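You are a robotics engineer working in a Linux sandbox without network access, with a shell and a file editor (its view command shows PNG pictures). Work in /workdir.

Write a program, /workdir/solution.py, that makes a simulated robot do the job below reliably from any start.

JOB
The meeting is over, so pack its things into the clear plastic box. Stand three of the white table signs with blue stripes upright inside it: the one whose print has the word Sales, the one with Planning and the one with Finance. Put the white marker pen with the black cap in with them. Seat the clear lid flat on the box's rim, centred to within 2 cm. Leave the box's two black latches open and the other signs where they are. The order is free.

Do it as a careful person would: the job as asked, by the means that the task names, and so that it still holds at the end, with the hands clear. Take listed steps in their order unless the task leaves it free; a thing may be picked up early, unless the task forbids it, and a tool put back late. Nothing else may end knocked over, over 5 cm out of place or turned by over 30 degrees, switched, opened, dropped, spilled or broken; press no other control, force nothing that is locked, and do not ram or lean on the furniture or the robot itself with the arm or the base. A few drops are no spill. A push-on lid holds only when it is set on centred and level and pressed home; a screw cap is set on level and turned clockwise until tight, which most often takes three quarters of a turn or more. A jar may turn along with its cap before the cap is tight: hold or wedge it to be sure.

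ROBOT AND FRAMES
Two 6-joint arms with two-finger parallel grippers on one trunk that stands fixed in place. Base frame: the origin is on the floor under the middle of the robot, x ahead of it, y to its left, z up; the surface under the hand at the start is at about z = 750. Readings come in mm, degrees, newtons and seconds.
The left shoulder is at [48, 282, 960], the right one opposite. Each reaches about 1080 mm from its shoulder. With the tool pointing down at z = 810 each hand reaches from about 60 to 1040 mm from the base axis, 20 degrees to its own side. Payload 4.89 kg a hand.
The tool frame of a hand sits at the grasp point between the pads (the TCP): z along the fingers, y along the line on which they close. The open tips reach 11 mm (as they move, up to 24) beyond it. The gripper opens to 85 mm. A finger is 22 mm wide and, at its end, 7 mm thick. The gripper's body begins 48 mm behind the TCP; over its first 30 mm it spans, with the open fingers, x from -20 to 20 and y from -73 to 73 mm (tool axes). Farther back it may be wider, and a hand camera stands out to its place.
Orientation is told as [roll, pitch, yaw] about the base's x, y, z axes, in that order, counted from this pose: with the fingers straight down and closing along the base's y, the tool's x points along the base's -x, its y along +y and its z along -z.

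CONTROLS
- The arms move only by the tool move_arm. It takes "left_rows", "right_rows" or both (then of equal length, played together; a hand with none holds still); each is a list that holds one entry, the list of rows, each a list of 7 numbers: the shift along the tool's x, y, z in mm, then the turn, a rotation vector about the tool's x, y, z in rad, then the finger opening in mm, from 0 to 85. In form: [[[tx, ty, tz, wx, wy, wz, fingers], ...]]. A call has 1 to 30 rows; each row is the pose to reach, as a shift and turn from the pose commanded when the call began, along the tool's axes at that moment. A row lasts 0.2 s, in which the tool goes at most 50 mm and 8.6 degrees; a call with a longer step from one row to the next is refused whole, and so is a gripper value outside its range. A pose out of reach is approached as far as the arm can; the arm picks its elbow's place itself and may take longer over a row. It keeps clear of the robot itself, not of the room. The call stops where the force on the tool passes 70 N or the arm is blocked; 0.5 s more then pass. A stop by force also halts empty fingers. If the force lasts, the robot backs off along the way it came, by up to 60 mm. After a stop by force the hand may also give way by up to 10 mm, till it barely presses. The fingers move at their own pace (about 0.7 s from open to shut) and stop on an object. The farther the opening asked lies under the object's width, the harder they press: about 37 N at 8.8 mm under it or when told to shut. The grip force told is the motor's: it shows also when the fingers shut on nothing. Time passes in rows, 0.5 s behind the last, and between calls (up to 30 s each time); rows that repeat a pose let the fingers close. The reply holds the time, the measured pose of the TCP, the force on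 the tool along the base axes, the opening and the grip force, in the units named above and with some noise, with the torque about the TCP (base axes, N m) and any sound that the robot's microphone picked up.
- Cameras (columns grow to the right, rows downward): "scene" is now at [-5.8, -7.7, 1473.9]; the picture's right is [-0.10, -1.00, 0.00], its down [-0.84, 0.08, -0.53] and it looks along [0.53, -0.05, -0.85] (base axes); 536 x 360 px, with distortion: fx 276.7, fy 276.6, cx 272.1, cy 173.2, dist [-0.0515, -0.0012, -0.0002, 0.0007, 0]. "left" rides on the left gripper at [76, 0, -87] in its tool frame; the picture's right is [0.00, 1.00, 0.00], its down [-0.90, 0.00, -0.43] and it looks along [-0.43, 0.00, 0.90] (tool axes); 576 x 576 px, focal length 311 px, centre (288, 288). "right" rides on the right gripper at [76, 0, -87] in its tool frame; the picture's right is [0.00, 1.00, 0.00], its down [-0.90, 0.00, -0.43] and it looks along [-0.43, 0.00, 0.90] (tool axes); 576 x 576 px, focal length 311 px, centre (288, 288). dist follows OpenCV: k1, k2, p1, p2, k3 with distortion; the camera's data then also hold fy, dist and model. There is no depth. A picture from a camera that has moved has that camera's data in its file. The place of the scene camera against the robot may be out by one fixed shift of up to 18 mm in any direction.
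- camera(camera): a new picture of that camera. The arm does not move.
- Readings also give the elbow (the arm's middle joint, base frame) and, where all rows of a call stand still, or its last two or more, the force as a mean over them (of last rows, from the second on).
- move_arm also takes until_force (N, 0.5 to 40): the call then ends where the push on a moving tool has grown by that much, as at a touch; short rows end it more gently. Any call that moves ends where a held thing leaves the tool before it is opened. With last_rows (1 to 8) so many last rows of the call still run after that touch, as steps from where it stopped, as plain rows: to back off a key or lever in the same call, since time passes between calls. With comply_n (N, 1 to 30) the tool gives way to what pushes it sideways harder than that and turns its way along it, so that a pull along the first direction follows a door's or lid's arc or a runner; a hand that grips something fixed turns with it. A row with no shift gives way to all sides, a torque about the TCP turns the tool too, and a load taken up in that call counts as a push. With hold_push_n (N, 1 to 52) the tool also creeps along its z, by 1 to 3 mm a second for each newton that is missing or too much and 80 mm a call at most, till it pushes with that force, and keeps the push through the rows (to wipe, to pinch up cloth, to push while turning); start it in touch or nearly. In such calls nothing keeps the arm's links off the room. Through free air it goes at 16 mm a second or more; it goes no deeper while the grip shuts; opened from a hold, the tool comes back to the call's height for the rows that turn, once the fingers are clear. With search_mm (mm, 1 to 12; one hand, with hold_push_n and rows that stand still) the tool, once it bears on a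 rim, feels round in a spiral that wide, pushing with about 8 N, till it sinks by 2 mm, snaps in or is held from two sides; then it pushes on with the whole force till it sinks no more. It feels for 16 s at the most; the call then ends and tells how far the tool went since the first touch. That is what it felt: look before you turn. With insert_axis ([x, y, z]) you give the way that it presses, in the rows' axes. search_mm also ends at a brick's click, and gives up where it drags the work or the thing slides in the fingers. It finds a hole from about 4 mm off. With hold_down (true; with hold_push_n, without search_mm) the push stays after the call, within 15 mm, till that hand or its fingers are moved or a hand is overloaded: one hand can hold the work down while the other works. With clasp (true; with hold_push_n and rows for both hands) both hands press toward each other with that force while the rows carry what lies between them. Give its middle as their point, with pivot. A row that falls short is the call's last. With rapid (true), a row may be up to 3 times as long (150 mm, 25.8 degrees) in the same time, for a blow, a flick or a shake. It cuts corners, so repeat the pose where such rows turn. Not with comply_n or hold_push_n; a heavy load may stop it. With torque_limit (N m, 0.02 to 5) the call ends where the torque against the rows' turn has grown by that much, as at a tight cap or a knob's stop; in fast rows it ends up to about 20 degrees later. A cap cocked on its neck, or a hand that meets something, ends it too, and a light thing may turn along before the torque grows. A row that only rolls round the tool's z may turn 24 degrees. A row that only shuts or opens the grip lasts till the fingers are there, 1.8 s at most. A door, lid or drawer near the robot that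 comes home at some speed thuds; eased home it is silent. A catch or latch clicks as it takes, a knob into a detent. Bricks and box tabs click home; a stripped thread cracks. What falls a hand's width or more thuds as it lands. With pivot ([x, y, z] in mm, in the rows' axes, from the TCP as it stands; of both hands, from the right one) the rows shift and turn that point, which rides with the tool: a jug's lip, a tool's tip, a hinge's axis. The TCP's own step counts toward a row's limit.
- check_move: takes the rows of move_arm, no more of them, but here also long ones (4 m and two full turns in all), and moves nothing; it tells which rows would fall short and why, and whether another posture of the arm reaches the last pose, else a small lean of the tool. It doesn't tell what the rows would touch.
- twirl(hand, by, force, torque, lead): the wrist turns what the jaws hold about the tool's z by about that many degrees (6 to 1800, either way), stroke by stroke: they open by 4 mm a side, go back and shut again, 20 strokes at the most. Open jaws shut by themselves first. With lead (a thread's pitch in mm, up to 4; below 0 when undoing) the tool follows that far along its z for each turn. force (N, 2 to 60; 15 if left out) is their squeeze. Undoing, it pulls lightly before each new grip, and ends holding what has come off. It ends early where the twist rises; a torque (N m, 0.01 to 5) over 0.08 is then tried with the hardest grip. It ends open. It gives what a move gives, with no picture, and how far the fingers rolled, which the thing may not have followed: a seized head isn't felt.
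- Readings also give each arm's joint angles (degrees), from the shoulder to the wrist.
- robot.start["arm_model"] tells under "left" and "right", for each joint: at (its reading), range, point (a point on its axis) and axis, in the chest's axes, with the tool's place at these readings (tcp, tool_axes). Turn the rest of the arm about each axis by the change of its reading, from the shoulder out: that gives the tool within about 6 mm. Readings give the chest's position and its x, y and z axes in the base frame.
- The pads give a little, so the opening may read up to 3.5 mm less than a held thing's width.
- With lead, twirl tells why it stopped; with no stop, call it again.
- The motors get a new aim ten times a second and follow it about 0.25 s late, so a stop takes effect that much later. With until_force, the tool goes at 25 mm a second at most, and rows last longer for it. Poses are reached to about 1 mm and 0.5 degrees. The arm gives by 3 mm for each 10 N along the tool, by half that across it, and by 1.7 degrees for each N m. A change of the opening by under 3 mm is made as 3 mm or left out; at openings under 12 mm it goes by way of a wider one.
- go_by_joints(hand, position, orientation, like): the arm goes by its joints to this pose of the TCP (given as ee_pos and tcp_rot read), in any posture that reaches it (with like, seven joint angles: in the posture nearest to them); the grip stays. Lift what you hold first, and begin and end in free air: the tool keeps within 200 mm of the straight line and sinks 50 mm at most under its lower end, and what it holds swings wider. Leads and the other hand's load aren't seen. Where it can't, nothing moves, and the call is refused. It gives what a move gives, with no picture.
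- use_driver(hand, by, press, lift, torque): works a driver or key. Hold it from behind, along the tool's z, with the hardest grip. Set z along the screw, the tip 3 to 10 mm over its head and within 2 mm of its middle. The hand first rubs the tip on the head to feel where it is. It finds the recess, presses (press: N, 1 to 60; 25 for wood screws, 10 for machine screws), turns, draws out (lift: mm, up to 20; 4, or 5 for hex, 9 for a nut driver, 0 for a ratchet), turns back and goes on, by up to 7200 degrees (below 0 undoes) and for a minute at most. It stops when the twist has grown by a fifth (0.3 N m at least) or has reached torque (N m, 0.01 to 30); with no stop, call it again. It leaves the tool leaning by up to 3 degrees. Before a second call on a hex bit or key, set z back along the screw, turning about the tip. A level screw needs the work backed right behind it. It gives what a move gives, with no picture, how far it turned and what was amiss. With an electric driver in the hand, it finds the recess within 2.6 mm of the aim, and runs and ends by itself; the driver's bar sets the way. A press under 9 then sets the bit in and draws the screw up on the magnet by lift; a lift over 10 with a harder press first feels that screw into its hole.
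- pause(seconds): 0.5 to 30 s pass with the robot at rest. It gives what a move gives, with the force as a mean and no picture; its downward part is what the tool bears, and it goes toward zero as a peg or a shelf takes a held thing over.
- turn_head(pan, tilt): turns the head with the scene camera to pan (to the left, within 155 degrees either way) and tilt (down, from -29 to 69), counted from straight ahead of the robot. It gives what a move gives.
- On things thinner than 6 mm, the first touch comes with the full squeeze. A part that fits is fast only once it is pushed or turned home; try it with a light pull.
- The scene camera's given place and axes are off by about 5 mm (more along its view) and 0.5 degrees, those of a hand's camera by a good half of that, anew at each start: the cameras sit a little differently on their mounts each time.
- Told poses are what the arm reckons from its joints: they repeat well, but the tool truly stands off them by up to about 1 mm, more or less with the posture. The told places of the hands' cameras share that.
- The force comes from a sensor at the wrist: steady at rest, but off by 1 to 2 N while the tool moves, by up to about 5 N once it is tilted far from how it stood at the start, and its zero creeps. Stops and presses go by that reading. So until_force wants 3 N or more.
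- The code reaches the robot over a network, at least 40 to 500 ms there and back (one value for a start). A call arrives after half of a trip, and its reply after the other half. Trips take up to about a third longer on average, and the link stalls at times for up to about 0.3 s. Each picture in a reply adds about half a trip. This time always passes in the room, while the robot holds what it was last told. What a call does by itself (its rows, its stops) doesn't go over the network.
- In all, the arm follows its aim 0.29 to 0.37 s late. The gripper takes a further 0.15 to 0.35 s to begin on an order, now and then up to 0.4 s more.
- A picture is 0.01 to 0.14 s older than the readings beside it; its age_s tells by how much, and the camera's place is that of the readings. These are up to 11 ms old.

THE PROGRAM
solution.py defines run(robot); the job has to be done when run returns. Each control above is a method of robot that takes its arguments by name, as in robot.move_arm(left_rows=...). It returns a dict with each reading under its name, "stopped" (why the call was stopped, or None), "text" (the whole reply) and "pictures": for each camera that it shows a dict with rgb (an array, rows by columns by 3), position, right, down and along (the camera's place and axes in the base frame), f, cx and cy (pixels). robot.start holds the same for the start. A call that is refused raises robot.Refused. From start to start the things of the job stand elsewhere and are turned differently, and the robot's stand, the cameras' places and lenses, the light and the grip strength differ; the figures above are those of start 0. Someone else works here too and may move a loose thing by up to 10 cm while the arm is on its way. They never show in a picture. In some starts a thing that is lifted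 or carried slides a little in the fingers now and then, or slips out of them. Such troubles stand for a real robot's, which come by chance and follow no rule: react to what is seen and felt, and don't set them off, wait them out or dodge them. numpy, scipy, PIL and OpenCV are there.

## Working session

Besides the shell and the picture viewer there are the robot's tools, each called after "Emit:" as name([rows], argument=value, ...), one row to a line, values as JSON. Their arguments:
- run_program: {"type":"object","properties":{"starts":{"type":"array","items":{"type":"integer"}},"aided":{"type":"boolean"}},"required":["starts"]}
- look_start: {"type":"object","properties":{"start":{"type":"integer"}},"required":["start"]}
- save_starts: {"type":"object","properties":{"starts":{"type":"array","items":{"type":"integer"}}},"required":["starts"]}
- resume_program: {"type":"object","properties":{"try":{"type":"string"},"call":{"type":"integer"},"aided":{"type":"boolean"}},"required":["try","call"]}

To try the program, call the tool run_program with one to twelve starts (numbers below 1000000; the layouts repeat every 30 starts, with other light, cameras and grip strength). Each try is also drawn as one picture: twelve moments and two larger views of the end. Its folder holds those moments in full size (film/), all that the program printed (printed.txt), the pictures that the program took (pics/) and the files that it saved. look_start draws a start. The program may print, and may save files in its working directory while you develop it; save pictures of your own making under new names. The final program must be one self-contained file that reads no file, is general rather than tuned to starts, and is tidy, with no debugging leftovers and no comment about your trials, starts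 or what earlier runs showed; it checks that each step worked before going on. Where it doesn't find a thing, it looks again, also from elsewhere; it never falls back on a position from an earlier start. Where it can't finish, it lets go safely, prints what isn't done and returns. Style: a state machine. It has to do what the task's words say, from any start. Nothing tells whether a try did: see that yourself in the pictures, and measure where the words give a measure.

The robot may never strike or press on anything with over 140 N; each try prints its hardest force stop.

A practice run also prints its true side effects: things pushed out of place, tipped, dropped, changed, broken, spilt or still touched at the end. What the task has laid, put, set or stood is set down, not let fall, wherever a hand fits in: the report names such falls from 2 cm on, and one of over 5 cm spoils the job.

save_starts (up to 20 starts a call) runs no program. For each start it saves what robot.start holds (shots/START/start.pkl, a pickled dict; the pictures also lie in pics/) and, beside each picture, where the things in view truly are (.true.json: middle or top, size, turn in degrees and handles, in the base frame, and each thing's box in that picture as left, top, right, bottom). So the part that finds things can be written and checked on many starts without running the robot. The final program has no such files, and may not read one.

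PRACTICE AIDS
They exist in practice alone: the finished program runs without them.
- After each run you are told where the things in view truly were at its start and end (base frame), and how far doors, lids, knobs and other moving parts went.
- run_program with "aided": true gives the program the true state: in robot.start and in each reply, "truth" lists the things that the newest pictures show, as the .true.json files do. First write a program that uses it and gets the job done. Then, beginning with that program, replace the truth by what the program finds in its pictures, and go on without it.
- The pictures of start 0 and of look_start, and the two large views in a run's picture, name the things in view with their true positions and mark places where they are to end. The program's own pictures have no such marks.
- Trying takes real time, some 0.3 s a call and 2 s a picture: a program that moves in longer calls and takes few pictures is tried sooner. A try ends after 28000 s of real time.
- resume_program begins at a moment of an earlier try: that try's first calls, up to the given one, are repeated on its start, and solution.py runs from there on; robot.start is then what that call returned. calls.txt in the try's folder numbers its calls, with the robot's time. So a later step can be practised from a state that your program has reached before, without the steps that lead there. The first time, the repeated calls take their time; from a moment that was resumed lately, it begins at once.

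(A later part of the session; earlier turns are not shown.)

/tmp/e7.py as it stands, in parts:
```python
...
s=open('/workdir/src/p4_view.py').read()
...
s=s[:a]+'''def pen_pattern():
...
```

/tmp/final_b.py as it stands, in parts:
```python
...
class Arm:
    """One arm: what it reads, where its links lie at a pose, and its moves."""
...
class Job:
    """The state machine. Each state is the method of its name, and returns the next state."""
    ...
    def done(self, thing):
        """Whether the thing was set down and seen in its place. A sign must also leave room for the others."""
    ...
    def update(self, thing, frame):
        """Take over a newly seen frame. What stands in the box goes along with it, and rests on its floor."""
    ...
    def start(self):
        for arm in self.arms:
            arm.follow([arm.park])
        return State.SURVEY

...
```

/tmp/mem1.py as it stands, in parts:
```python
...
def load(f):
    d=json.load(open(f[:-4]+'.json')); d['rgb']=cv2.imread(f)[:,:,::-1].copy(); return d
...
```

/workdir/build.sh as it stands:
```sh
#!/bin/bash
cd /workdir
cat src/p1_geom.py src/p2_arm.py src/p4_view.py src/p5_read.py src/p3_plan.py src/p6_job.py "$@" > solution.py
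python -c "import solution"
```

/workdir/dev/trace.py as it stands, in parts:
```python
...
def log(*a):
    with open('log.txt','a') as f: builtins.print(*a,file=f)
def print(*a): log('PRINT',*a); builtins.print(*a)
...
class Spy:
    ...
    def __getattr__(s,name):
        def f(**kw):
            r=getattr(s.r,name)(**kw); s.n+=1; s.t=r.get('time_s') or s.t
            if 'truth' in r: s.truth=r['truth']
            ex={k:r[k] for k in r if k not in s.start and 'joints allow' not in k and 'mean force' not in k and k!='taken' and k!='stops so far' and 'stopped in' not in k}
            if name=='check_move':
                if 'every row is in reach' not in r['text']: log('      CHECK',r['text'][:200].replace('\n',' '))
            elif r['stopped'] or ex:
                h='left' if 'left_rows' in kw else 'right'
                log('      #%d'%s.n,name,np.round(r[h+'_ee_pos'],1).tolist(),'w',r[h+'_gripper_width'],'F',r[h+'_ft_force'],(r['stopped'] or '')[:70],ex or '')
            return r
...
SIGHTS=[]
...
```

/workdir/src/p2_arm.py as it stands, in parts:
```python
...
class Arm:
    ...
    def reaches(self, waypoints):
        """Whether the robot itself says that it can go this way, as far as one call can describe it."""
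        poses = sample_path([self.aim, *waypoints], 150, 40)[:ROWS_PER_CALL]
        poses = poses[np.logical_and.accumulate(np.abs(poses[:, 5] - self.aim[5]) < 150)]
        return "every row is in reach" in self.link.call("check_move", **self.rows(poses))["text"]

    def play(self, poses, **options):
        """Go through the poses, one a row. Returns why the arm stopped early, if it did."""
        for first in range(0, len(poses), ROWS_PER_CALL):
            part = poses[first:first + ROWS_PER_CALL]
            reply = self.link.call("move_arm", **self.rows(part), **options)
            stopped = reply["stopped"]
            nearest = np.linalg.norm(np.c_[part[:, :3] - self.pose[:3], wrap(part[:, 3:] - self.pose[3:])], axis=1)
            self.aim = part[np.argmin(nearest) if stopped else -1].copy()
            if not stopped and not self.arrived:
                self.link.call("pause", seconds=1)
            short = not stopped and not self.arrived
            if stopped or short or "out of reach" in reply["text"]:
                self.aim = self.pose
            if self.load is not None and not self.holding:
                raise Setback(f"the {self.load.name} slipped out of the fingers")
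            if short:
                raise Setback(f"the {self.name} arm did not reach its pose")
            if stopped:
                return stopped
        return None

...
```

Emit:
run_program(starts=[127,128,129,130,131,132,133,134,135,136,139,140])

```text
start 127: the program ran to its end; ended at 454 s after 213 calls; force stops 0; side effects: none; picture: runs/050_start127/film.png
truly, at the start (base frame, mm): table sign middle [818.0, -140.0, 804.0], turned 96.0 degrees; storage box top [619.0, 121.0, 754.0], turned -89.0 degrees; table sign middle [605.0, -711.0, 804.0], turned 67.0 degrees; table sign middle [401.0, 1.0, 804.0], turned -107.0 degrees; marker pen middle [558.0, 430.0, 759.0], turned -90.0 degrees; clear box lid middle [480.0, -295.0, 758.0], turned 8.0 degrees; rim of the clear storage box top [619.0, 121.0, 881.0], turned -89.0 degrees; right latch of the clear box middle [621.0, -87.0, 860.0], turned to 158.0 degrees (shut 0.0, open 158.0); clear storage box middle [619.0, 121.0, 822.0], turned -89.0 degrees; left latch of the clear box middle [617.0, 329.0, 860.0], turned to 158.0 degrees (shut 0.0, open 158.0)
truly, at the end (base frame, mm): table sign middle [613.0, 155.0, 808.0], turned 90.0 degrees; storage box top [612.0, 120.0, 754.0], turned -90.0 degrees; table sign middle [549.0, 155.0, 808.0], turned 90.0 degrees; table sign middle [677.0, 156.0, 808.0], turned -90.0 degrees; marker pen middle [603.0, 11.0, 764.0], turned -90.0 degrees; clear box lid middle [613.0, 121.0, 889.0], turned 90.0 degrees; rim of the clear storage box top [612.0, 120.0, 881.0], turned -90.0 degrees; left latch of the clear box middle [611.0, 329.0, 860.0], turned to 158.0 degrees (shut 0.0, open 158.0)
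truly, parts that move: right latch of the clear box turns from 0 (shut) to 158 (open) degrees: 158 at the start, 158 to 158 on the way, 158 at the end; left latch of the clear box turns from 0 (shut) to 158 (open) degrees: 158 at the start, 158 to 158 on the way, 158 at the end; earbud case lid turns from 0 (shut) to 100 (open) degrees: -0 at the start, -0 to -0 on the way, -0 at the end; canister flap turns from 0 (shut) to 130 (open) degrees: -0 at the start, -0 to -0 on the way, -0 at the end; right cable flap turns from 0 (shut) to 100 (open) degrees: -0 at the start, -0 to -0 on the way, -0 at the end; right pedestal top drawer slides from 0 (shut) to 360 (open) mm: 0 at the start, 0 to 0 on the way, 0 at the end
All is packed and the lid is seated.

start 128: the program ran to its end; ended at 467 s after 215 calls; force stops 0; side effects: none; picture: runs/050_start128/film.png
truly, at the start (base frame, mm): table sign middle [834.0, -198.0, 804.0], turned 102.0 degrees; storage box top [647.0, 196.0, 754.0], turned 113.0 degrees; table sign middle [559.0, -557.0, 804.0], turned 153.0 degrees; table sign middle [361.0, 42.0, 804.0], turned -102.0 degrees; marker pen middle [558.0, 480.0, 759.0], turned -90.0 degrees; clear box lid middle [530.0, -260.0, 758.0], turned 8.0 degrees; rim of the clear storage box top [647.0, 196.0, 881.0], turned 113.0 degrees; right latch of the clear box middle [565.0, 387.0, 860.0], turned to 158.0 degrees (shut 0.0, open 158.0); clear storage box middle [647.0, 196.0, 822.0], turned 113.0 degrees; earbud case lid middle [845.0, -512.0, 937.0], turned to -0.0 degrees (shut 0.0, open 100.0); left latch of the clear box middle [729.0, 4.0, 860.0], turned to 158.0 degrees (shut 0.0, open 158.0); power bank middle [896.0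, -441.0, 917.0], turned -133.0 degrees; earbud case middle [845.0, -512.0, 916.0], turned -70.0 degrees; canister flap middle [956.0, -491.0, 1032.0], turned to -0.0 degrees (shut 0.0, open 130.0); yellow canister lid middle [955.0, -492.0, 1020.0], turned -123.0 degrees; wipes canister middle [955.0, -492.0, 963.0], turned -123.0 degrees
truly, at the end (base frame, mm): table sign middle [569.0, 200.0, 808.0], turned 112.0 degrees; storage box top [641.0, 192.0, 754.0], turned 113.0 degrees; table sign middle [628.0, 224.0, 808.0], turned 113.0 degrees; table sign middle [686.0, 247.0, 808.0], turned -68.0 degrees; marker pen middle [673.0, 89.0, 764.0], turned -67.0 degrees; clear box lid middle [642.0, 192.0, 889.0], turned 113.0 degrees; rim of the clear storage box top [641.0, 192.0, 881.0], turned 113.0 degrees; right latch of the clear box middle [560.0, 384.0, 860.0], turned to 158.0 degrees (shut 0.0, open 158.0)
truly, parts that move: right latch of the clear box turns from 0 (shut) to 158 (open) degrees: 158 at the start, 158 to 158 on the way, 158 at the end; earbud case lid turns from 0 (shut) to 100 (open) degrees: -0 at the start, -0 to -0 on the way, -0 at the end; left latch of the clear box turns from 0 (shut) to 158 (open) degrees: 158 at the start, 158 to 158 on the way, 158 at the end; canister flap turns from 0 (shut) to 130 (open) degrees: -0 at the start, -0 to -0 on the way, -0 at the end; right cable flap turns from 0 (shut) to 100 (open) degrees: -0 at the start, -0 to -0 on the way, -0 at the end; right pedestal top drawer slides from 0 (shut) to 360 (open) mm: 0 at the start, 0 to 0 on the way, 0 at the end
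All is packed and the lid is seated.

start 129: the program ran to its end; ended at 574 s after 268 calls; force stops 0; side effects: none; picture: runs/050_start129/film.png
truly, at the start (base frame, mm): table sign middle [761.0, -330.0, 804.0], turned -67.0 degrees; storage box top [608.0, 160.0, 754.0], turned 107.0 degrees; table sign middle [497.0, -627.0, 804.0], turned 130.0 degrees; table sign middle [279.0, -11.0, 804.0], turned -99.0 degrees; marker pen middle [508.0, 430.0, 759.0], turned -90.0 degrees; clear box lid middle [418.0, -314.0, 758.0], turned 8.0 degrees; rim of the clear storage box top [608.0, 160.0, 881.0], turned 107.0 degrees; right latch of the clear box middle [546.0, 359.0, 860.0], turned to 158.0 degrees (shut 0.0, open 158.0); clear storage box middle [608.0, 160.0, 822.0], turned 107.0 degrees; left latch of the clear box middle [670.0, -39.0, 860.0], turned to 158.0 degrees (shut 0.0, open 158.0)
truly, at the end (base frame, mm): table sign middle [613.0, 125.0, 808.0], turned -73.0 degrees; storage box top [601.0, 158.0, 754.0], turned 107.0 degrees; table sign middle [552.0, 106.0, 808.0], turned 108.0 degrees; table sign middle [674.0, 143.0, 808.0], turned -73.0 degrees; marker pen middle [562.0, 257.0, 764.0], turned 107.0 degrees; clear box lid middle [602.0, 159.0, 889.0], turned 107.0 degrees; rim of the clear storage box top [601.0, 158.0, 881.0], turned 107.0 degrees; right latch of the clear box middle [539.0, 357.0, 860.0], turned to 158.0 degrees (shut 0.0, open 158.0); table sign middle [650.0, 600.0, 804.0], turned -76.0 degrees; earbud case lid middle [796.0, -561.0, 937.0], turned to -0.0 degrees (shut 0.0, open 100.0)
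truly, parts that move: right latch of the clear box turns from 0 (shut) to 158 (open) degrees: 158 at the start, 158 to 158 on the way, 158 at the end; left latch of the clear box turns from 0 (shut) to 158 (open) degrees: 158 at the start, 158 to 158 on the way, 158 at the end; earbud case lid turns from 0 (shut) to 100 (open) degrees: -0 at the start, -0 to -0 on the way, -0 at the end; canister flap turns from 0 (shut) to 130 (open) degrees: -0 at the start, -0 to -0 on the way, -0 at the end; right cable flap turns from 0 (shut) to 100 (open) degrees: -0 at the start, -0 to -0 on the way, -0 at the end; drawer key turns from 0 (shut) to 90 (open) degrees: 90 at the start, 90 to 90 on the way, 90 at the end; right pedestal top drawer slides from 0 (shut) to 360 (open) mm: 0 at the start, 0 to 0 on the way, 0 at the end
Setback in TAKE: the Planning slipped out of the fingers
Setback in TAKE: the Planning slipped out of the fingers
All is packed and the lid is seated.

start 130: the program ran to its end; ended at 413 s after 214 calls; force stops 0; side effects: none; picture: runs/050_start130/film.png
truly, at the start (base frame, mm): table sign middle [784.0, 6.0, 804.0], turned 99.0 degrees; storage box top [569.0, 221.0, 754.0], turned -89.0 degrees; table sign middle [519.0, -482.0, 804.0], turned 66.0 degrees; table sign middle [289.0, 141.0, 804.0], turned -87.0 degrees; marker pen middle [508.0, 530.0, 759.0], turned -90.0 degrees; clear box lid middle [429.0, -179.0, 758.0], turned 8.0 degrees; rim of the clear storage box top [569.0, 221.0, 881.0], turned -89.0 degrees; left latch of the clear box middle [567.0, 429.0, 860.0], turned to 158.0 degrees (shut 0.0, open 158.0); clear storage box middle [569.0, 221.0, 822.0], turned -89.0 degrees; right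 latch of the clear box middle [571.0, 13.0, 860.0], turned to 158.0 degrees (shut 0.0, open 158.0); black marker pen cap middle [561.0, 530.0, 760.0], turned -90.0 degrees
truly, at the end (base frame, mm): table sign middle [563.0, 257.0, 808.0], turned 90.0 degrees; storage box top [563.0, 221.0, 754.0], turned -90.0 degrees; table sign middle [628.0, 255.0, 808.0], turned 90.0 degrees; table sign middle [499.0, 256.0, 808.0], turned -90.0 degrees; marker pen middle [555.0, 128.0, 764.0], turned -90.0 degrees; clear box lid middle [565.0, 221.0, 889.0], turned -90.0 degrees; rim of the clear storage box top [563.0, 221.0, 881.0], turned -90.0 degrees; left latch of the clear box middle [563.0, 429.0, 860.0], turned to 158.0 degrees (shut 0.0, open 158.0)
truly, parts that move: left latch of the clear box turns from 0 (shut) to 158 (open) degrees: 158 at the start, 158 to 158 on the way, 158 at the end; right latch of the clear box turns from 0 (shut) to 158 (open) degrees: 158 at the start, 158 to 158 on the way, 158 at the end; earbud case lid turns from 0 (shut) to 100 (open) degrees: -0 at the start, -0 to -0 on the way, -0 at the end; canister flap turns from 0 (shut) to 130 (open) degrees: -0 at the start, -0 to -0 on the way, -0 at the end; right cable flap turns from 0 (shut) to 100 (open) degrees: -0 at the start, -0 to -0 on the way, -0 at the end; right pedestal top drawer slides from 0 (shut) to 360 (open) mm: 0 at the start, 0 to 0 on the way, 0 at the end; drawer key turns from 0 (shut) to 90 (open) degrees: 90 at the start, 90 to 90 on the way, 90 at the end
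All is packed and the lid is seated.

start 131: the program ran to its end; ended at 533 s after 218 calls; force stops 0; side effects: none; picture: runs/050_start131/film.png
truly, at the start (base frame, mm): table sign middle [746.0, -240.0, 804.0], turned -72.0 degrees; storage box top [519.0, 221.0, 754.0], turned -89.0 degrees; table sign middle [355.0, -584.0, 804.0], turned -65.0 degrees; table sign middle [293.0, 280.0, 804.0], turned 80.0 degrees; marker pen middle [458.0, 530.0, 759.0], turned -90.0 degrees; clear box lid middle [430.0, -210.0, 758.0], turned 8.0 degrees; rim of the clear storage box top [519.0, 221.0, 881.0], turned -89.0 degrees; right latch of the clear box middle [521.0, 13.0, 860.0], turned to 158.0 degrees (shut 0.0, open 158.0); clear storage box middle [519.0, 221.0, 822.0], turned -89.0 degrees; left latch of the clear box middle [517.0, 429.0, 860.0], turned to 158.0 degrees (shut 0.0, open 158.0); power bank middle [796.0, -391.0, 917.0], turned -133.0 degrees; earbud case lid middle [745.0, -462.0, 937.0], turned to -0.0 degrees (shut 0.0, open 100.0); canister flap middle [856.0, -441.0, 1032.0], turned to -0.0 degrees (shut 0.0, open 130.0); earbud case middle [745.0, -462.0, 916.0], turned -70.0 degrees
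truly, at the end (base frame, mm): table sign middle [514.0, 260.0, 808.0], turned 90.0 degrees; table sign middle [450.0, 258.0, 808.0], turned -90.0 degrees; table sign middle [577.0, 258.0, 808.0], turned 90.0 degrees; marker pen middle [503.0, 131.0, 764.0], turned -90.0 degrees; clear box lid middle [514.0, 224.0, 889.0], turned 90.0 degrees; rim of the clear storage box top [512.0, 223.0, 881.0], turned -90.0 degrees; left latch of the clear box middle [513.0, 431.0, 860.0], turned to 158.0 degrees (shut 0.0, open 158.0); earbud case lid middle [745.0, -462.0, 937.0], turned to -0.0 degrees (shut 0.0, open 100.0); earbud case middle [745.0, -462.0, 916.0], turned -70.0 degrees; table sign middle [600.0, 700.0, 804.0], turned -76.0 degrees
truly, parts that move: right latch of the clear box turns from 0 (shut) to 158 (open) degrees: 158 at the start, 158 to 158 on the way, 158 at the end; left latch of the clear box turns from 0 (shut) to 158 (open) degrees: 158 at the start, 158 to 158 on the way, 158 at the end; earbud case lid turns from 0 (shut) to 100 (open) degrees: -0 at the start, -0 to -0 on the way, -0 at the end; canister flap turns from 0 (shut) to 130 (open) degrees: -0 at the start, -0 to -0 on the way, -0 at the end; right cable flap turns from 0 (shut) to 100 (open) degrees: -0 at the start, -0 to -0 on the way, -0 at the end; right pedestal top drawer slides from 0 (shut) to 360 (open) mm: 0 at the start, 0 to 0 on the way, 0 at the end
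All is packed and the lid is seated.

start 132: the program ran to its end; ended at 484 s after 214 calls; force stops 0; side effects: none; picture: runs/050_start132/film.png
truly, at the start (base frame, mm): table sign middle [837.0, -146.0, 804.0], turned 102.0 degrees; storage box top [619.0, 121.0, 754.0], turned -89.0 degrees; table sign middle [692.0, -636.0, 804.0], turned 60.0 degrees; table sign middle [375.0, 53.0, 804.0], turned -113.0 degrees; marker pen middle [558.0, 430.0, 759.0], turned -90.0 degrees; clear box lid middle [467.0, -337.0, 758.0], turned 8.0 degrees; rim of the clear storage box top [619.0, 121.0, 881.0], turned -89.0 degrees; right latch of the clear box middle [621.0, -87.0, 860.0], turned to 158.0 degrees (shut 0.0, open 158.0); left latch of the clear box middle [617.0, 329.0, 860.0], turned to 158.0 degrees (shut 0.0, open 158.0); clear storage box middle [619.0, 121.0, 822.0], turned -89.0 degrees; earbud case lid middle [845.0, -562.0, 937.0], turned to -0.0 degrees (shut 0.0, open 100.0); earbud case middle [845.0, -562.0, 916.0], turned -70.0 degrees; power bank middle [896.0, -491.0, 917.0], turned -133.0 degrees
truly, at the end (base frame, mm): table sign middle [676.0, 157.0, 808.0], turned 90.0 degrees; storage box top [611.0, 121.0, 754.0], turned -90.0 degrees; table sign middle [612.0, 156.0, 808.0], turned 90.0 degrees; table sign middle [547.0, 155.0, 808.0], turned -90.0 degrees; marker pen middle [602.0, 11.0, 764.0], turned -90.0 degrees; clear box lid middle [613.0, 122.0, 889.0], turned 90.0 degrees; rim of the clear storage box top [611.0, 121.0, 881.0], turned -90.0 degrees; left latch of the clear box middle [610.0, 329.0, 860.0], turned to 158.0 degrees (shut 0.0, open 158.0)
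truly, parts that move: right latch of the clear box turns from 0 (shut) to 158 (open) degrees: 158 at the start, 158 to 158 on the way, 158 at the end; left latch of the clear box turns from 0 (shut) to 158 (open) degrees: 158 at the start, 158 to 158 on the way, 158 at the end; earbud case lid turns from 0 (shut) to 100 (open) degrees: -0 at the start, -0 to -0 on the way, -0 at the end; right cable flap turns from 0 (shut) to 100 (open) degrees: -0 at the start, -0 to -0 on the way, -0 at the end; right pedestal top drawer slides from 0 (shut) to 360 (open) mm: 0 at the start, 0 to 0 on the way, 0 at the end
All is packed and the lid is seated.

start 133: the program ran to its end; ended at 457 s after 216 calls; force stops 0; side effects: none; picture: runs/050_start133/film.png
truly, at the start (base frame, mm): table sign middle [761.0, -330.0, 804.0], turned -67.0 degrees; storage box top [569.0, 121.0, 754.0], turned -89.0 degrees; table sign middle [464.0, -573.0, 804.0], turned -162.0 degrees; table sign middle [326.0, 187.0, 804.0], turned -107.0 degrees; marker pen middle [508.0, 430.0, 759.0], turned -90.0 degrees; clear box lid middle [429.0, -303.0, 758.0], turned 8.0 degrees; rim of the clear storage box top [569.0, 121.0, 881.0], turned -89.0 degrees; right latch of the clear box middle [571.0, -87.0, 860.0], turned to 158.0 degrees (shut 0.0, open 158.0); clear storage box middle [569.0, 121.0, 822.0], turned -89.0 degrees; left latch of the clear box middle [567.0, 329.0, 860.0], turned to 158.0 degrees (shut 0.0, open 158.0)
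truly, at the end (base frame, mm): table sign middle [561.0, 157.0, 808.0], turned -90.0 degrees; storage box top [560.0, 123.0, 754.0], turned -90.0 degrees; table sign middle [624.0, 156.0, 808.0], turned -90.0 degrees; table sign middle [496.0, 158.0, 808.0], turned -90.0 degrees; marker pen middle [551.0, 14.0, 764.0], turned -89.0 degrees; clear box lid middle [562.0, 124.0, 889.0], turned 90.0 degrees; rim of the clear storage box top [560.0, 123.0, 881.0], turned -90.0 degrees; left latch of the clear box middle [560.0, 331.0, 860.0], turned to 158.0 degrees (shut 0.0, open 158.0); table sign middle [650.0, 600.0, 804.0], turned -76.0 degrees; earbud case lid middle [795.0, -562.0, 937.0], turned to -0.0 degrees (shut 0.0, open 100.0)
truly, parts that move: right latch of the clear box turns from 0 (shut) to 158 (open) degrees: 158 at the start, 158 to 158 on the way, 158 at the end; left latch of the clear box turns from 0 (shut) to 158 (open) degrees: 158 at the start, 158 to 158 on the way, 158 at the end; earbud case lid turns from 0 (shut) to 100 (open) degrees: -0 at the start, -0 to -0 on the way, -0 at the end; canister flap turns from 0 (shut) to 130 (open) degrees: -0 at the start, -0 to -0 on the way, -0 at the end; right cable flap turns from 0 (shut) to 100 (open) degrees: -0 at the start, -0 to -0 on the way, -0 at the end; right pedestal top drawer slides from 0 (shut) to 360 (open) mm: 0 at the start, 0 to 0 on the way, 0 at the end; drawer key turns from 0 (shut) to 90 (open) degrees: 90 at the start, 90 to 90 on the way, 90 at the end
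All is packed and the lid is seated.

start 134: the program ran to its end; ended at 502 s after 213 calls; force stops 0; side effects: none; picture: runs/050_start134/film.png
truly, at the start (base frame, mm): table sign middle [752.0, -350.0, 804.0], turned 99.0 degrees; storage box top [569.0, 121.0, 754.0], turned -89.0 degrees; table sign middle [441.0, -711.0, 804.0], turned 27.0 degrees; table sign middle [309.0, 146.0, 804.0], turned 62.0 degrees; marker pen middle [508.0, 430.0, 759.0], turned -90.0 degrees; clear box lid middle [410.0, -387.0, 758.0], turned 8.0 degrees; rim of the clear storage box top [569.0, 121.0, 881.0], turned -89.0 degrees; right latch of the clear box middle [571.0, -87.0, 860.0], turned to 158.0 degrees (shut 0.0, open 158.0); clear storage box middle [569.0, 121.0, 822.0], turned -89.0 degrees; left latch of the clear box middle [567.0, 329.0, 860.0], turned to 158.0 degrees (shut 0.0, open 158.0)
truly, at the end (base frame, mm): table sign middle [563.0, 89.0, 808.0], turned 90.0 degrees; storage box top [562.0, 123.0, 754.0], turned -90.0 degrees; table sign middle [626.0, 90.0, 808.0], turned 90.0 degrees; table sign middle [497.0, 88.0, 808.0], turned 90.0 degrees; marker pen middle [552.0, 239.0, 764.0], turned -90.0 degrees; clear box lid middle [563.0, 124.0, 889.0], turned 91.0 degrees; rim of the clear storage box top [562.0, 123.0, 881.0], turned -90.0 degrees; left latch of the clear box middle [561.0, 331.0, 860.0], turned to 158.0 degrees (shut 0.0, open 158.0); table sign middle [650.0, 600.0, 804.0], turned -76.0 degrees
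truly, parts that move: right latch of the clear box turns from 0 (shut) to 158 (open) degrees: 158 at the start, 158 to 158 on the way, 158 at the end; left latch of the clear box turns from 0 (shut) to 158 (open) degrees: 158 at the start, 158 to 158 on the way, 158 at the end; earbud case lid turns from 0 (shut) to 100 (open) degrees: -0 at the start, -0 to -0 on the way, -0 at the end; canister flap turns from 0 (shut) to 130 (open) degrees: -0 at the start, -0 to -0 on the way, -0 at the end; right cable flap turns from 0 (shut) to 100 (open) degrees: -0 at the start, -0 to -0 on the way, -0 at the end; drawer key turns from 0 (shut) to 90 (open) degrees: 90 at the start, 90 to 90 on the way, 90 at the end; right pedestal top drawer slides from 0 (shut) to 360 (open) mm: 0 at the start, 0 to 0 on the way, 0 at the end
All is packed and the lid is seated.

start 135: the program ran to its end; ended at 548 s after 253 calls; force stops 0; side effects: none; picture: runs/050_start135/film.png
truly, at the start (base frame, mm): table sign middle [761.0, -280.0, 804.0], turned -67.0 degrees; storage box top [562.0, 183.0, 754.0], turned -96.0 degrees; table sign middle [629.0, -634.0, 804.0], turned -171.0 degrees; table sign middle [314.0, 101.0, 804.0], turned -89.0 degrees; marker pen middle [508.0, 480.0, 759.0], turned -90.0 degrees; clear box lid middle [466.0, -230.0, 758.0], turned 8.0 degrees; rim of the clear storage box top [562.0, 183.0, 881.0], turned -96.0 degrees; right latch of the clear box middle [542.0, -24.0, 860.0], turned to 158.0 degrees (shut 0.0, open 158.0); clear storage box middle [562.0, 183.0, 822.0], turned -96.0 degrees; left latch of the clear box middle [582.0, 390.0, 860.0], turned to 158.0 degrees (shut 0.0, open 158.0)
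truly, at the end (base frame, mm): table sign middle [557.0, 221.0, 808.0], turned -96.0 degrees; storage box top [554.0, 185.0, 754.0], turned -96.0 degrees; table sign middle [493.0, 225.0, 808.0], turned -96.0 degrees; table sign middle [622.0, 211.0, 808.0], turned -96.0 degrees; marker pen middle [531.0, 68.0, 764.0], turned 84.0 degrees; clear box lid middle [555.0, 186.0, 889.0], turned 84.0 degrees; rim of the clear storage box top [554.0, 185.0, 881.0], turned -96.0 degrees; left latch of the clear box middle [576.0, 392.0, 860.0], turned to 158.0 degrees (shut 0.0, open 158.0); table sign middle [650.0, 650.0, 804.0], turned -76.0 degrees
truly, parts that move: right latch of the clear box turns from 0 (shut) to 158 (open) degrees: 158 at the start, 158 to 158 on the way, 158 at the end; left latch of the clear box turns from 0 (shut) to 158 (open) degrees: 158 at the start, 158 to 158 on the way, 158 at the end; earbud case lid turns from 0 (shut) to 100 (open) degrees: -0 at the start, -0 to -0 on the way, -0 at the end; canister flap turns from 0 (shut) to 130 (open) degrees: -0 at the start, -0 to -0 on the way, -0 at the end; right cable flap turns from 0 (shut) to 100 (open) degrees: -0 at the start, -0 to -0 on the way, -0 at the end; right pedestal top drawer slides from 0 (shut) to 360 (open) mm: 0 at the start, 0 to 0 on the way, 0 at the end; drawer key turns from 0 (shut) to 90 (open) degrees: 90 at the start, 90 to 90 on the way, 90 at the end
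Setback in CARRY: the lid slipped out of the fingers
All is packed and the lid is seated.

start 136: the program ran to its end; ended at 405 s after 212 calls; force stops 0; side effects: none; picture: runs/050_start136/film.png
truly, at the start (base frame, mm): table sign middle [713.0, -364.0, 804.0], turned 86.0 degrees; storage box top [614.0, 192.0, 754.0], turned -96.0 degrees; table sign middle [429.0, -608.0, 804.0], turned 134.0 degrees; table sign middle [351.0, 100.0, 804.0], turned -94.0 degrees; marker pen middle [508.0, 480.0, 759.0], turned -90.0 degrees; clear box lid middle [410.0, -267.0, 758.0], turned 8.0 degrees; rim of the clear storage box top [614.0, 192.0, 881.0], turned -96.0 degrees; clear storage box middle [614.0, 192.0, 822.0], turned -96.0 degrees; left latch of the clear box middle [637.0, 399.0, 860.0], turned to 158.0 degrees (shut 0.0, open 158.0); right latch of the clear box middle [591.0, -15.0, 860.0], turned to 158.0 degrees (shut 0.0, open 158.0); power bank middle [846.0, -441.0, 917.0], turned -133.0 degrees; earbud case lid middle [795.0, -512.0, 937.0], turned to -0.0 degrees (shut 0.0, open 100.0); earbud case middle [795.0, -512.0, 916.0], turned -70.0 degrees; canister flap middle [906.0, -491.0, 1032.0], turned to -0.0 degrees (shut 0.0, open 130.0); yellow canister lid middle [905.0, -492.0, 1020.0], turned -123.0 degrees; bead charm middle [843.0, -509.0, 913.0], turned -98.0 degrees
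truly, at the end (base frame, mm): table sign middle [605.0, 161.0, 808.0], turned 84.0 degrees; storage box top [607.0, 195.0, 754.0], turned -97.0 degrees; table sign middle [540.0, 168.0, 808.0], turned 83.0 degrees; table sign middle [666.0, 152.0, 808.0], turned -97.0 degrees; marker pen middle [611.0, 307.0, 764.0], turned 84.0 degrees; clear box lid middle [608.0, 195.0, 889.0], turned 83.0 degrees; rim of the clear storage box top [607.0, 195.0, 881.0], turned -97.0 degrees; left latch of the clear box middle [631.0, 401.0, 860.0], turned to 158.0 degrees (shut 0.0, open 158.0); table sign middle [650.0, 650.0, 804.0], turned -76.0 degrees
truly, parts that move: left latch of the clear box turns from 0 (shut) to 158 (open) degrees: 158 at the start, 158 to 158 on the way, 158 at the end; right latch of the clear box turns from 0 (shut) to 158 (open) degrees: 158 at the start, 158 to 158 on the way, 158 at the end; earbud case lid turns from 0 (shut) to 100 (open) degrees: -0 at the start, -0 to -0 on the way, -0 at the end; canister flap turns from 0 (shut) to 130 (open) degrees: -0 at the start, -0 to -0 on the way, -0 at the end; right cable flap turns from 0 (shut) to 100 (open) degrees: -0 at the start, -0 to -0 on the way, -0 at the end; right pedestal top drawer slides from 0 (shut) to 360 (open) mm: 0 at the start, 0 to 0 on the way, 0 at the end
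All is packed and the lid is seated.

start 139: the program ran to its end; ended at 903 s after 374 calls; force stops 0; side effects: storage box lid was dropped, not set down; picture: runs/050_start139/film.png
truly, at the start (base frame, mm): table sign middle [711.0, -330.0, 804.0], turned -67.0 degrees; storage box top [477.0, 105.0, 754.0], turned 87.0 degrees; table sign middle [568.0, -666.0, 804.0], turned -91.0 degrees; table sign middle [250.0, 33.0, 804.0], turned -101.0 degrees; marker pen middle [458.0, 430.0, 759.0], turned -90.0 degrees; clear box lid middle [430.0, -310.0, 758.0], turned 8.0 degrees; rim of the clear storage box top [477.0, 105.0, 881.0], turned 87.0 degrees; clear storage box middle [477.0, 105.0, 822.0], turned 87.0 degrees; right latch of the clear box middle [486.0, 313.0, 860.0], turned to 158.0 degrees (shut 0.0, open 158.0); left latch of the clear box middle [468.0, -103.0, 860.0], turned to 158.0 degrees (shut 0.0, open 158.0)
truly, at the end (base frame, mm): table sign middle [478.0, 128.0, 808.0], turned -92.0 degrees; storage box top [477.0, 105.0, 754.0], turned 87.0 degrees; table sign middle [543.0, 139.0, 808.0], turned -93.0 degrees; table sign middle [416.0, 145.0, 808.0], turned -92.0 degrees; marker pen middle [462.0, -6.0, 764.0], turned -92.0 degrees; clear box lid middle [495.0, -270.0, 811.0], turned 8.0 degrees; rim of the clear storage box top [477.0, 105.0, 881.0], turned 87.0 degrees; right latch of the clear box middle [486.0, 313.0, 860.0], turned to 158.0 degrees (shut 0.0, open 158.0); earbud case lid middle [745.0, -562.0, 937.0], turned to -0.0 degrees (shut 0.0, open 100.0); table sign middle [600.0, 600.0, 804.0], turned -76.0 degrees; earbud case middle [745.0, -562.0, 916.0], turned -70.0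 degrees
truly, parts that move: right latch of the clear box turns from 0 (shut) to 158 (open) degrees: 158 at the start, 158 to 158 on the way, 158 at the end; left latch of the clear box turns from 0 (shut) to 158 (open) degrees: 158 at the start, 158 to 158 on the way, 158 at the end; earbud case lid turns from 0 (shut) to 100 (open) degrees: -0 at the start, -0 to -0 on the way, -0 at the end; canister flap turns from 0 (shut) to 130 (open) degrees: -0 at the start, -0 to -0 on the way, -0 at the end; right cable flap turns from 0 (shut) to 100 (open) degrees: -0 at the start, -0 to -0 on the way, -0 at the end; right pedestal top drawer slides from 0 (shut) to 360 (open) mm: 0 at the start, 0 to 0 on the way, 0 at the end
Setback in CARRY: the lid slipped out of the fingers
Setback in APPROACH: the fingers met something before they were round the lid
Setback in APPROACH: the fingers met something before they were round the lid
Setback in APPROACH: the fingers met something before they were round the lid
Setback in APPROACH: the fingers met something before they were round the lid
Setback in APPROACH: the fingers met something before they were round the lid
Setback in APPROACH: the fingers met something before they were round the lid
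Setback in APPROACH: the fingers met something before they were round the lid
Setback in APPROACH: the fingers met something before they were round the lid
Setback in APPROACH: the fingers met something before they were round the lid
Setback in APPROACH: the fingers met something before they were round the lid
Setback in APPROACH: the fingers met something before they were round the lid
Not done: the lid is not seated on the box.

start 140: the program ran to its end; ended at 447 s after 211 calls; force stops 0; side effects: none; picture: runs/050_start140/film.png
truly, at the start (base frame, mm): table sign middle [759.0, -375.0, 804.0], turned 91.0 degrees; storage box top [553.0, 90.0, 754.0], turned 2.0 degrees; table sign middle [461.0, -598.0, 804.0], turned -150.0 degrees; table sign middle [300.0, 130.0, 804.0], turned 92.0 degrees; marker pen middle [508.0, 430.0, 759.0], turned -90.0 degrees; clear box lid middle [468.0, -295.0, 758.0], turned 8.0 degrees; rim of the clear storage box top [553.0, 90.0, 881.0], turned 2.0 degrees; clear storage box middle [553.0, 90.0, 822.0], turned 2.0 degrees; left latch of the clear box middle [345.0, 81.0, 860.0], turned to 158.0 degrees (shut 0.0, open 158.0); right latch of the clear box middle [761.0, 99.0, 860.0], turned to 158.0 degrees (shut 0.0, open 158.0); black marker pen cap middle [561.0, 430.0, 760.0], turned -90.0 degrees
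truly, at the end (base frame, mm): table sign middle [586.0, 105.0, 808.0], turned -177.0 degrees; storage box top [551.0, 101.0, 754.0], turned 2.0 degrees; table sign middle [583.0, 167.0, 808.0], turned -178.0 degrees; table sign middle [590.0, 37.0, 808.0], turned 2.0 degrees; marker pen middle [433.0, 106.0, 764.0], turned 3.0 degrees; clear box lid middle [551.0, 99.0, 889.0], turned 2.0 degrees; rim of the clear storage box top [551.0, 101.0, 881.0], turned 2.0 degrees; table sign middle [650.0, 600.0, 804.0], turned -76.0 degrees; earbud case lid middle [796.0, -561.0, 937.0], turned to -0.0 degrees (shut 0.0, open 100.0)
truly, parts that move: left latch of the clear box turns from 0 (shut) to 158 (open) degrees: 158 at the start, 158 to 158 on the way, 158 at the end; right latch of the clear box turns from 0 (shut) to 158 (open) degrees: 158 at the start, 158 to 158 on the way, 158 at the end; earbud case lid turns from 0 (shut) to 100 (open) degrees: -0 at the start, -0 to -0 on the way, -0 at the end; canister flap turns from 0 (shut) to 130 (open) degrees: -0 at the start, -0 to -0 on the way, -0 at the end; right cable flap turns from 0 (shut) to 100 (open) degrees: -0 at the start, -0 to -0 on the way, -0 at the end; right pedestal top drawer slides from 0 (shut) to 360 (open) mm: 0 at the start, 0 to 0 on the way, 0 at the end; drawer key turns from 0 (shut) to 90 (open) degrees: 90 at the start, 90 to 90 on the way, 90 at the end
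All is packed and the lid is seated.
```

View /workdir/runs/050_start139/film.png

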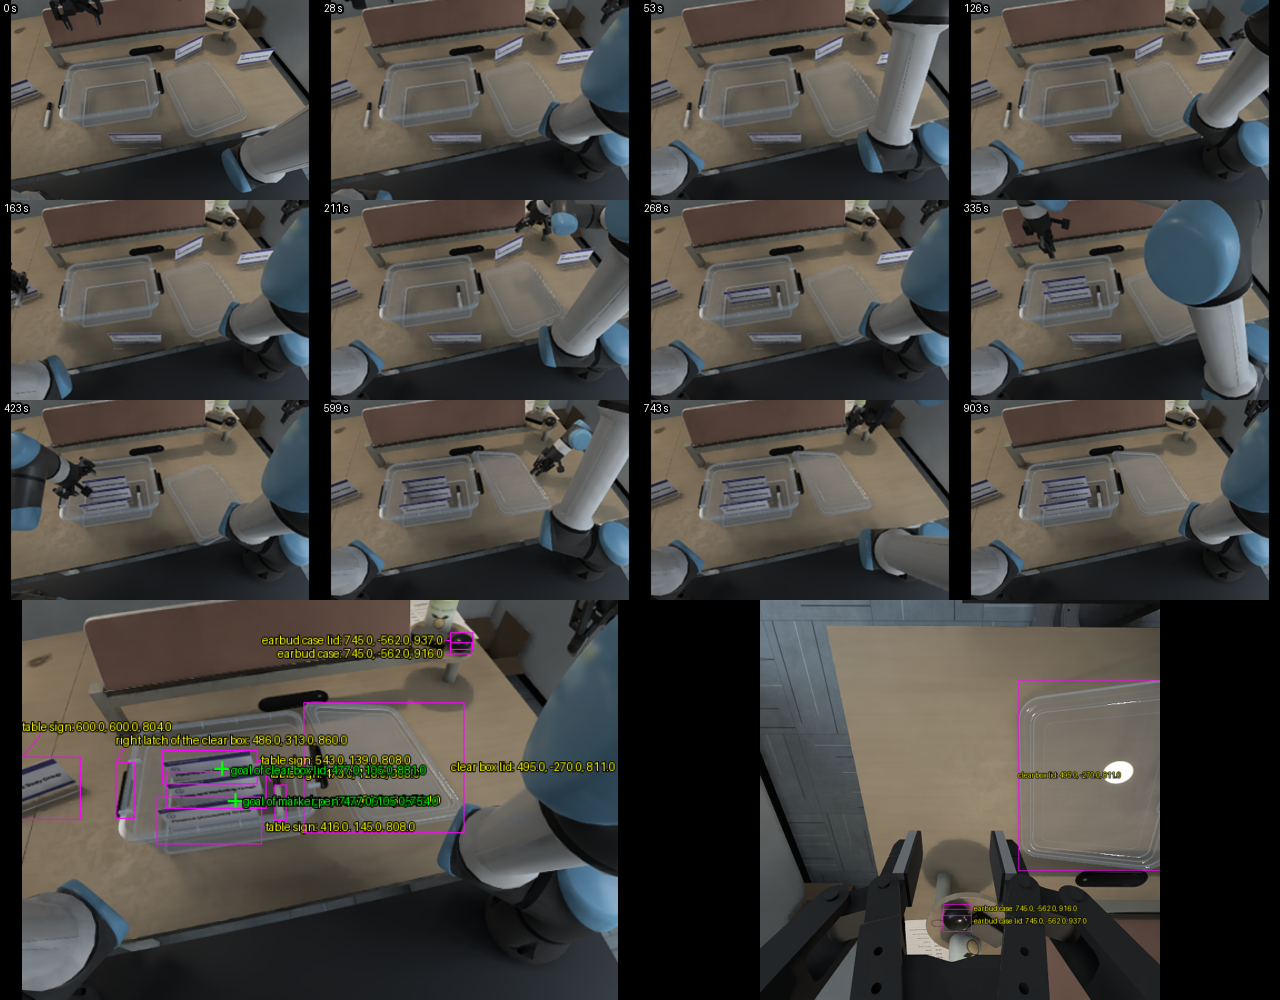

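```bash
cd /workdir && awk '$1>=165{printf "%s:%s:%s ", $1,$2,$4}' runs/050_start139/calls.txt | sed 's/move_arm/M/g; s/check_move/c/g; s/camera/CAM/g' | head -c 1500; echo; ls runs/050_start139/pics/*.png | wc -l;  ls runs/050_start139/pics/*.png | sed -n '45,70p' | xargs -n1 basename | tr '\n' ' '; grep -n "def leaning_lids" -A32 src/p4_view.py
```

```text
165:412.0:M 166:413.0:c 167:415.3:M 168:415.8:CAM 169:417.4:c 170:420.7:M 171:421.1:CAM 172:422.7:c 173:424.8:M 174:425.2:CAM 175:426.9:c 176:431.7:M 177:432.2:CAM 178:433.7:c 179:439.6:M 180:440.1:c 181:443.1:M 182:443.7:CAM 183:444.9:c 184:449.4:M 185:453.9:M 186:454.4:CAM 187:456.3:M 188:456.8:c 189:463.1:M 190:466.4:M 191:468.6:M 192:472.2:M 193:472.7:c 194:475.3:M 195:477.8:pause 196:478.2:c 197:480.1:M 198:481.1:c 199:484.4:M 200:484.9:CAM 201:486.0:c 202:488.9:M 203:489.4:CAM 204:490.4:c 205:494.6:M 206:498.7:M 207:499.2:c 208:503.5:M 209:504.0:CAM 210:505.1:c 211:509.1:M 212:509.7:c 213:512.5:M 214:513.0:CAM 215:525.0:c 216:528.0:M 217:528.5:c 218:532.4:M 219:532.9:CAM 220:534.2:c 221:538.1:M 222:538.6:c 223:541.8:M 224:542.3:CAM 225:544.1:c 226:548.7:M 227:553.4:M 228:553.9:CAM 229:557.0:M 230:557.5:c 231:564.6:M 232:566.1:M 233:568.7:M 234:569.2:c 235:572.2:M 236:573.1:c 237:576.2:M 238:576.6:CAM 239:578.8:c 240:583.6:M 241:588.2:M 242:588.7:CAM 243:591.6:M 244:592.1:c 245:599.2:M 246:600.7:M 247:603.2:M 248:603.8:c 249:606.8:M 250:607.7:c 251:610.9:M 252:611.4:CAM 253:613.6:c 254:618.3:M 255:622.9:M 256:623.5:CAM 257:626.5:M 258:626.9:c 259:634.0:M 260:635.4:M 261:637.9:M 262:638.4:c 263:641.5:M 264:642.4:c 265:645.4:M 266:645.9:CAM 267:648.1:c 268:652.8:M 269:657.6:M 270:658.2:CAM 271:661.1:M 272:661.6:c 273:668.6:M 274:670.1:M 275:672.7:M 276:673.1:c 277:676.2:M 278:677.2:c 279:680.3:M 280:680.8:CAM 281:683.0:c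 282:687.8:M 283:692.4:M 284:692.9:CAM 285:695.8:M 28
69
246_left.png 251_right.png 257_left.png 262_right.png 266_right.png 277_right.png 281_right.png 292_right.png 296_right.png 307_right.png 311_right.png 322_right.png 326_right.png 337_right.png 340_right.png 351_right.png 355_right.png 365_right.png 369_right.png 379_right.png 383_right.png 394_right.png 398_right.png 409_right.png 412_right.png 366:def leaning_lids(box, count=200000):
367-    """Frames, spread evenly, of a lid that stands on the desk with its edge and leans on the box."""
368-    bearing, slope, spin, aside, slack = spread(count, (0, 360), (18, 42), (0, 180), (-260, 260), (-25, 15))
369-
370-    def reach(half, angle):
371-        return np.abs(np.c_[np.cos(np.radians(angle)), np.sin(np.radians(angle))]) @ np.subtract(half, 35) + 35
372-
373-    height = reach(LID_HALF, spin) * np.sin(np.radians(slope))
374-    out = reach(RIM_HALF, bearing) + (BOX_RIM - height) / np.tan(np.radians(slope)) + slack
375-    frames = np.tile(np.eye(4), (count, 1, 1))
376-    frames[:, :3, :3] = Rotation.from_euler("ZYZ", np.c_[bearing, slope, spin], degrees=True).as_matrix()
377-    frames[:, :3, 3] = Rotation.from_euler("z", bearing[:, None], degrees=True).apply(np.c_[out, aside, height])
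378-    return box.frame @ frames
379-
380-
381-def tumbled_signs(views, region, count=100000):
382-    """Frames of a sign in any attitude that has a stripe where two or more of the views show violet."""
383-    grid = np.float32(np.mgrid[region[0]:region[1]:5, region[2]:region[3]:5, DESK + 3:DESK + 230:5])
384-    grid = np.moveaxis(grid, 0, -1).reshape(-1, grid.shape[-1], 3)
385-    violet = np.sort([view.read(view.map("violet", 1.5), (grid - np.float32(view.eye)) @ np.float32(view.frame[:3, :3]))
386-                      for view in views], 0)
387-    points = grid.reshape(-1, 3)[np.argsort(-(violet[-2] + 0.5 * violet[:-2].clip(0).sum(0)).ravel())[:3000]]
388-    random = np.random.default_rng(0)
389-    a, b = points[random.integers(len(points), size=(2, 4 * count))]
390-    length = np.linalg.norm(b - a, axis=1, keepdims=True)
391-    chosen = np.flatnonzero((length > 90) & (length < 2 * SIGN_HALF))[:count]
392-    a, b, length = a[chosen], b[chosen], length[chosen]
393-    x = (b - a) / length
394-    y = np.cross(x, random.normal(size=x.shape))
395-    y /= np.linalg.norm(y, axis=1, keepdims=True)
396-    z = np.cross(x, y)
397-    along = random.uniform(-1, 1, length.shape) * (SIGN_HALF - length / 2)
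398-    frames = np.tile(np.eye(4), (len(x), 1, 1))
```

```bash
cd /workdir && cat dev/liddrop.py; grep -l "resume" dev/*.py /tmp/*.py; ls -d runs/*resum* runs/*from* 2>/dev/null | head; sed -n 193,198p runs/050_start139/calls.txt
```

```text
# ======== practice only: lid alone, released on purpose near the box, to exercise the recovery
def install(job):
    sp=job.link.robot; rng=np.random.default_rng(int(abs(sum(sp.start['left_ee_pos'])*10+sp.start['pictures']['left']['rgb'].sum()))%2**31)
    Job.packed=lambda s:True
    Job.undone=lambda s:[] if s.done(s.lid) else ['lid']
    _choose=Job.choose
    def choose(s):
        for t,w in zip([t for t in s.signs if not t.name],list(WORDS)+['other sign']*9): t.name=w
        if s.done(s.lid) and st['n']<3 and False: pass
        return _choose(s)
    Job.choose=choose
    st=dict(load=None,d=None,n=0); inner=sp.__getattr__('move_arm')
    def move_arm(**kw):
        arm=job.arm
        if arm.load is not st['load']:
            st['load']=arm.load; st['d']=None
            if arm.load is not None and st['n']<3:
                d0=apart(arm.load.frame,job.box.frame)
                st['d']=rng.uniform(min(140,d0*.5),min(d0-10,330)) if d0>25 else None
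        key=arm.name+'_rows'
        if st['d'] is None: return inner(**kw)
        rows=[list(r) for r in kw[key][0]]
        F=frames_of(arm.aim); hit=None
        for k,r in enumerate(rows):
            S=np.eye(4); S[:3,:3]=Rotation.from_rotvec(r[3:6]).as_matrix(); S[:3,3]=r[:3]
            if apart(F@S@inverse(job.transfer.grip.hold),job.box.frame)<st['d']: hit=k; break
        if hit is None: return inner(**kw)
        k=max(0,hit-2); d=st['d']; st['d']=None; st['n']+=1; rows=rows[:k+4]
        for r in rows[k:]: r[6]=arm.load_width+12
        r=inner(**{key:[rows]}); log('   DROP',arm.load.name,'d %.0f'%d,np.round(r[arm.name+'_ee_pos']).tolist())
        r=dict(inner(**{key:[[[0,0,0,0,0,0,0]]*2]})); r['stopped']='the held thing left the tool'
        return r
    sp.move_arm=move_arm
HOOK.append(install)
193 472.7 s check_move
194 475.3 s move_arm
195 477.8 s pause
196 478.2 s check_move
197 480.1 s move_arm
198 481.1 s check_move
```

Emit:
save_starts(starts=[139])

```text
shots/139: start.pkl, pics/000_scene.true.json, pics/000_right.true.json, pics/000_left.true.json
```

```bash
cd /workdir && cat > dev/resume.py <<'E'


# ======== practice only: go on from a resumed moment at which all is packed and only the lid is left
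def run(robot):
    spy=Spy(robot); now=dict(robot.start)
    spy.start=pickle.load(open('/workdir/shots/139/start.pkl','rb'))
    job=Job(spy); job.link.last.update({k:v for k,v in now.items() if k!='pictures'})
    for a in job.arms: a.aim=a.pose
    Job.packed=lambda s:True
    Job.undone=lambda s:[] if s.done(s.lid) else ['lid']
    _choose=Job.choose
    def choose(s):
        s.pen.searches=9; s.pen.tries=99
        for t in s.signs:
            if not t.name: t.name='other sign'
        if not s.screen.lost and not s.box.lost and not s.lid.lost: s.surveys=99
        return _choose(s)
    Job.choose=choose
    _feel=Arm.feel
    def feel(s,goal,*a,**k):
        r=_feel(s,goal,*a,**k); log('      feel',r,'left',(s.aim[:3]-goal[:3]).round(1).tolist()); return r
    Arm.feel=feel
    globals()['MAX_SETBACKS']=3
    job.lid.tries=1
    try: job.run()
    except Exception: log(traceback.format_exc()); builtins.print('CRASH',traceback.format_exc()[-600:])
    pickle.dump({a.name:(a.mount,a.lens_steps,a.lens_error) for a in job.arms},open('lens.pkl','wb'))
    pickle.dump(SIGHTS,open('sights.pkl','wb'))
E
./build.sh dev/trace.py dev/resume.py
```

```text
(no output)
```

Emit:
resume_program(try="050_start139", call=197, aided=true)

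```text
start 139: the program ran to its end; ended at 516 s after 23 calls; force stops 0; side effects: storage box lid was dropped, not set down; picture: runs/052_start139/film.png
truly, at the start (base frame, mm): table sign middle [711.0, -330.0, 804.0], turned -67.0 degrees; storage box top [477.0, 105.0, 754.0], turned 87.0 degrees; table sign middle [568.0, -666.0, 804.0], turned -91.0 degrees; table sign middle [250.0, 33.0, 804.0], turned -101.0 degrees; marker pen middle [458.0, 430.0, 759.0], turned -90.0 degrees; clear box lid middle [430.0, -310.0, 758.0], turned 8.0 degrees; rim of the clear storage box top [477.0, 105.0, 881.0], turned 87.0 degrees; clear storage box middle [477.0, 105.0, 822.0], turned 87.0 degrees; right latch of the clear box middle [486.0, 313.0, 860.0], turned to 158.0 degrees (shut 0.0, open 158.0); left latch of the clear box middle [468.0, -103.0, 860.0], turned to 158.0 degrees (shut 0.0, open 158.0)
truly, at the end (base frame, mm): table sign middle [478.0, 128.0, 808.0], turned -92.0 degrees; storage box top [477.0, 105.0, 754.0], turned 87.0 degrees; table sign middle [543.0, 139.0, 808.0], turned -93.0 degrees; table sign middle [416.0, 145.0, 808.0], turned -92.0 degrees; marker pen middle [462.0, -6.0, 764.0], turned -92.0 degrees; clear box lid middle [495.0, -270.0, 811.0], turned 8.0 degrees; rim of the clear storage box top [477.0, 105.0, 881.0], turned 87.0 degrees; right latch of the clear box middle [486.0, 313.0, 860.0], turned to 158.0 degrees (shut 0.0, open 158.0); earbud case lid middle [745.0, -562.0, 937.0], turned to -0.0 degrees (shut 0.0, open 100.0); table sign middle [600.0, 600.0, 804.0], turned -76.0 degrees; earbud case middle [745.0, -562.0, 916.0], turned -70.0 degrees
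truly, parts that move: right latch of the clear box turns from 0 (shut) to 158 (open) degrees: 158 at the start, 158 to 158 on the way, 158 at the end; left latch of the clear box turns from 0 (shut) to 158 (open) degrees: 158 at the start, 158 to 158 on the way, 158 at the end; earbud case lid turns from 0 (shut) to 100 (open) degrees: -0 at the start, -0 to -0 on the way, -0 at the end; canister flap turns from 0 (shut) to 130 (open) degrees: -0 at the start, -0 to -0 on the way, -0 at the end; right cable flap turns from 0 (shut) to 100 (open) degrees: -0 at the start, -0 to -0 on the way, -0 at the end; right pedestal top drawer slides from 0 (shut) to 360 (open) mm: 0 at the start, 0 to 0 on the way, 0 at the end
Setback in SURVEY: 'right_ee_pos'
Setback in SURVEY: 'right_ee_pos'
Setback in SURVEY: 'right_ee_pos'
Setback in SURVEY: 'right_ee_pos'
Not done: lid.
```

```bash
cd /workdir && sed -i "s|    job=Job(spy); job.link|    spy.start['truth']=[]\n    job=Job(spy); job.link|" dev/resume.py && sed -i "s|elif r\['stopped'\] or ex:|elif r['stopped']:|" dev/trace.py && ./build.sh dev/trace.py dev/resume.py
```

```text
(no output)
```

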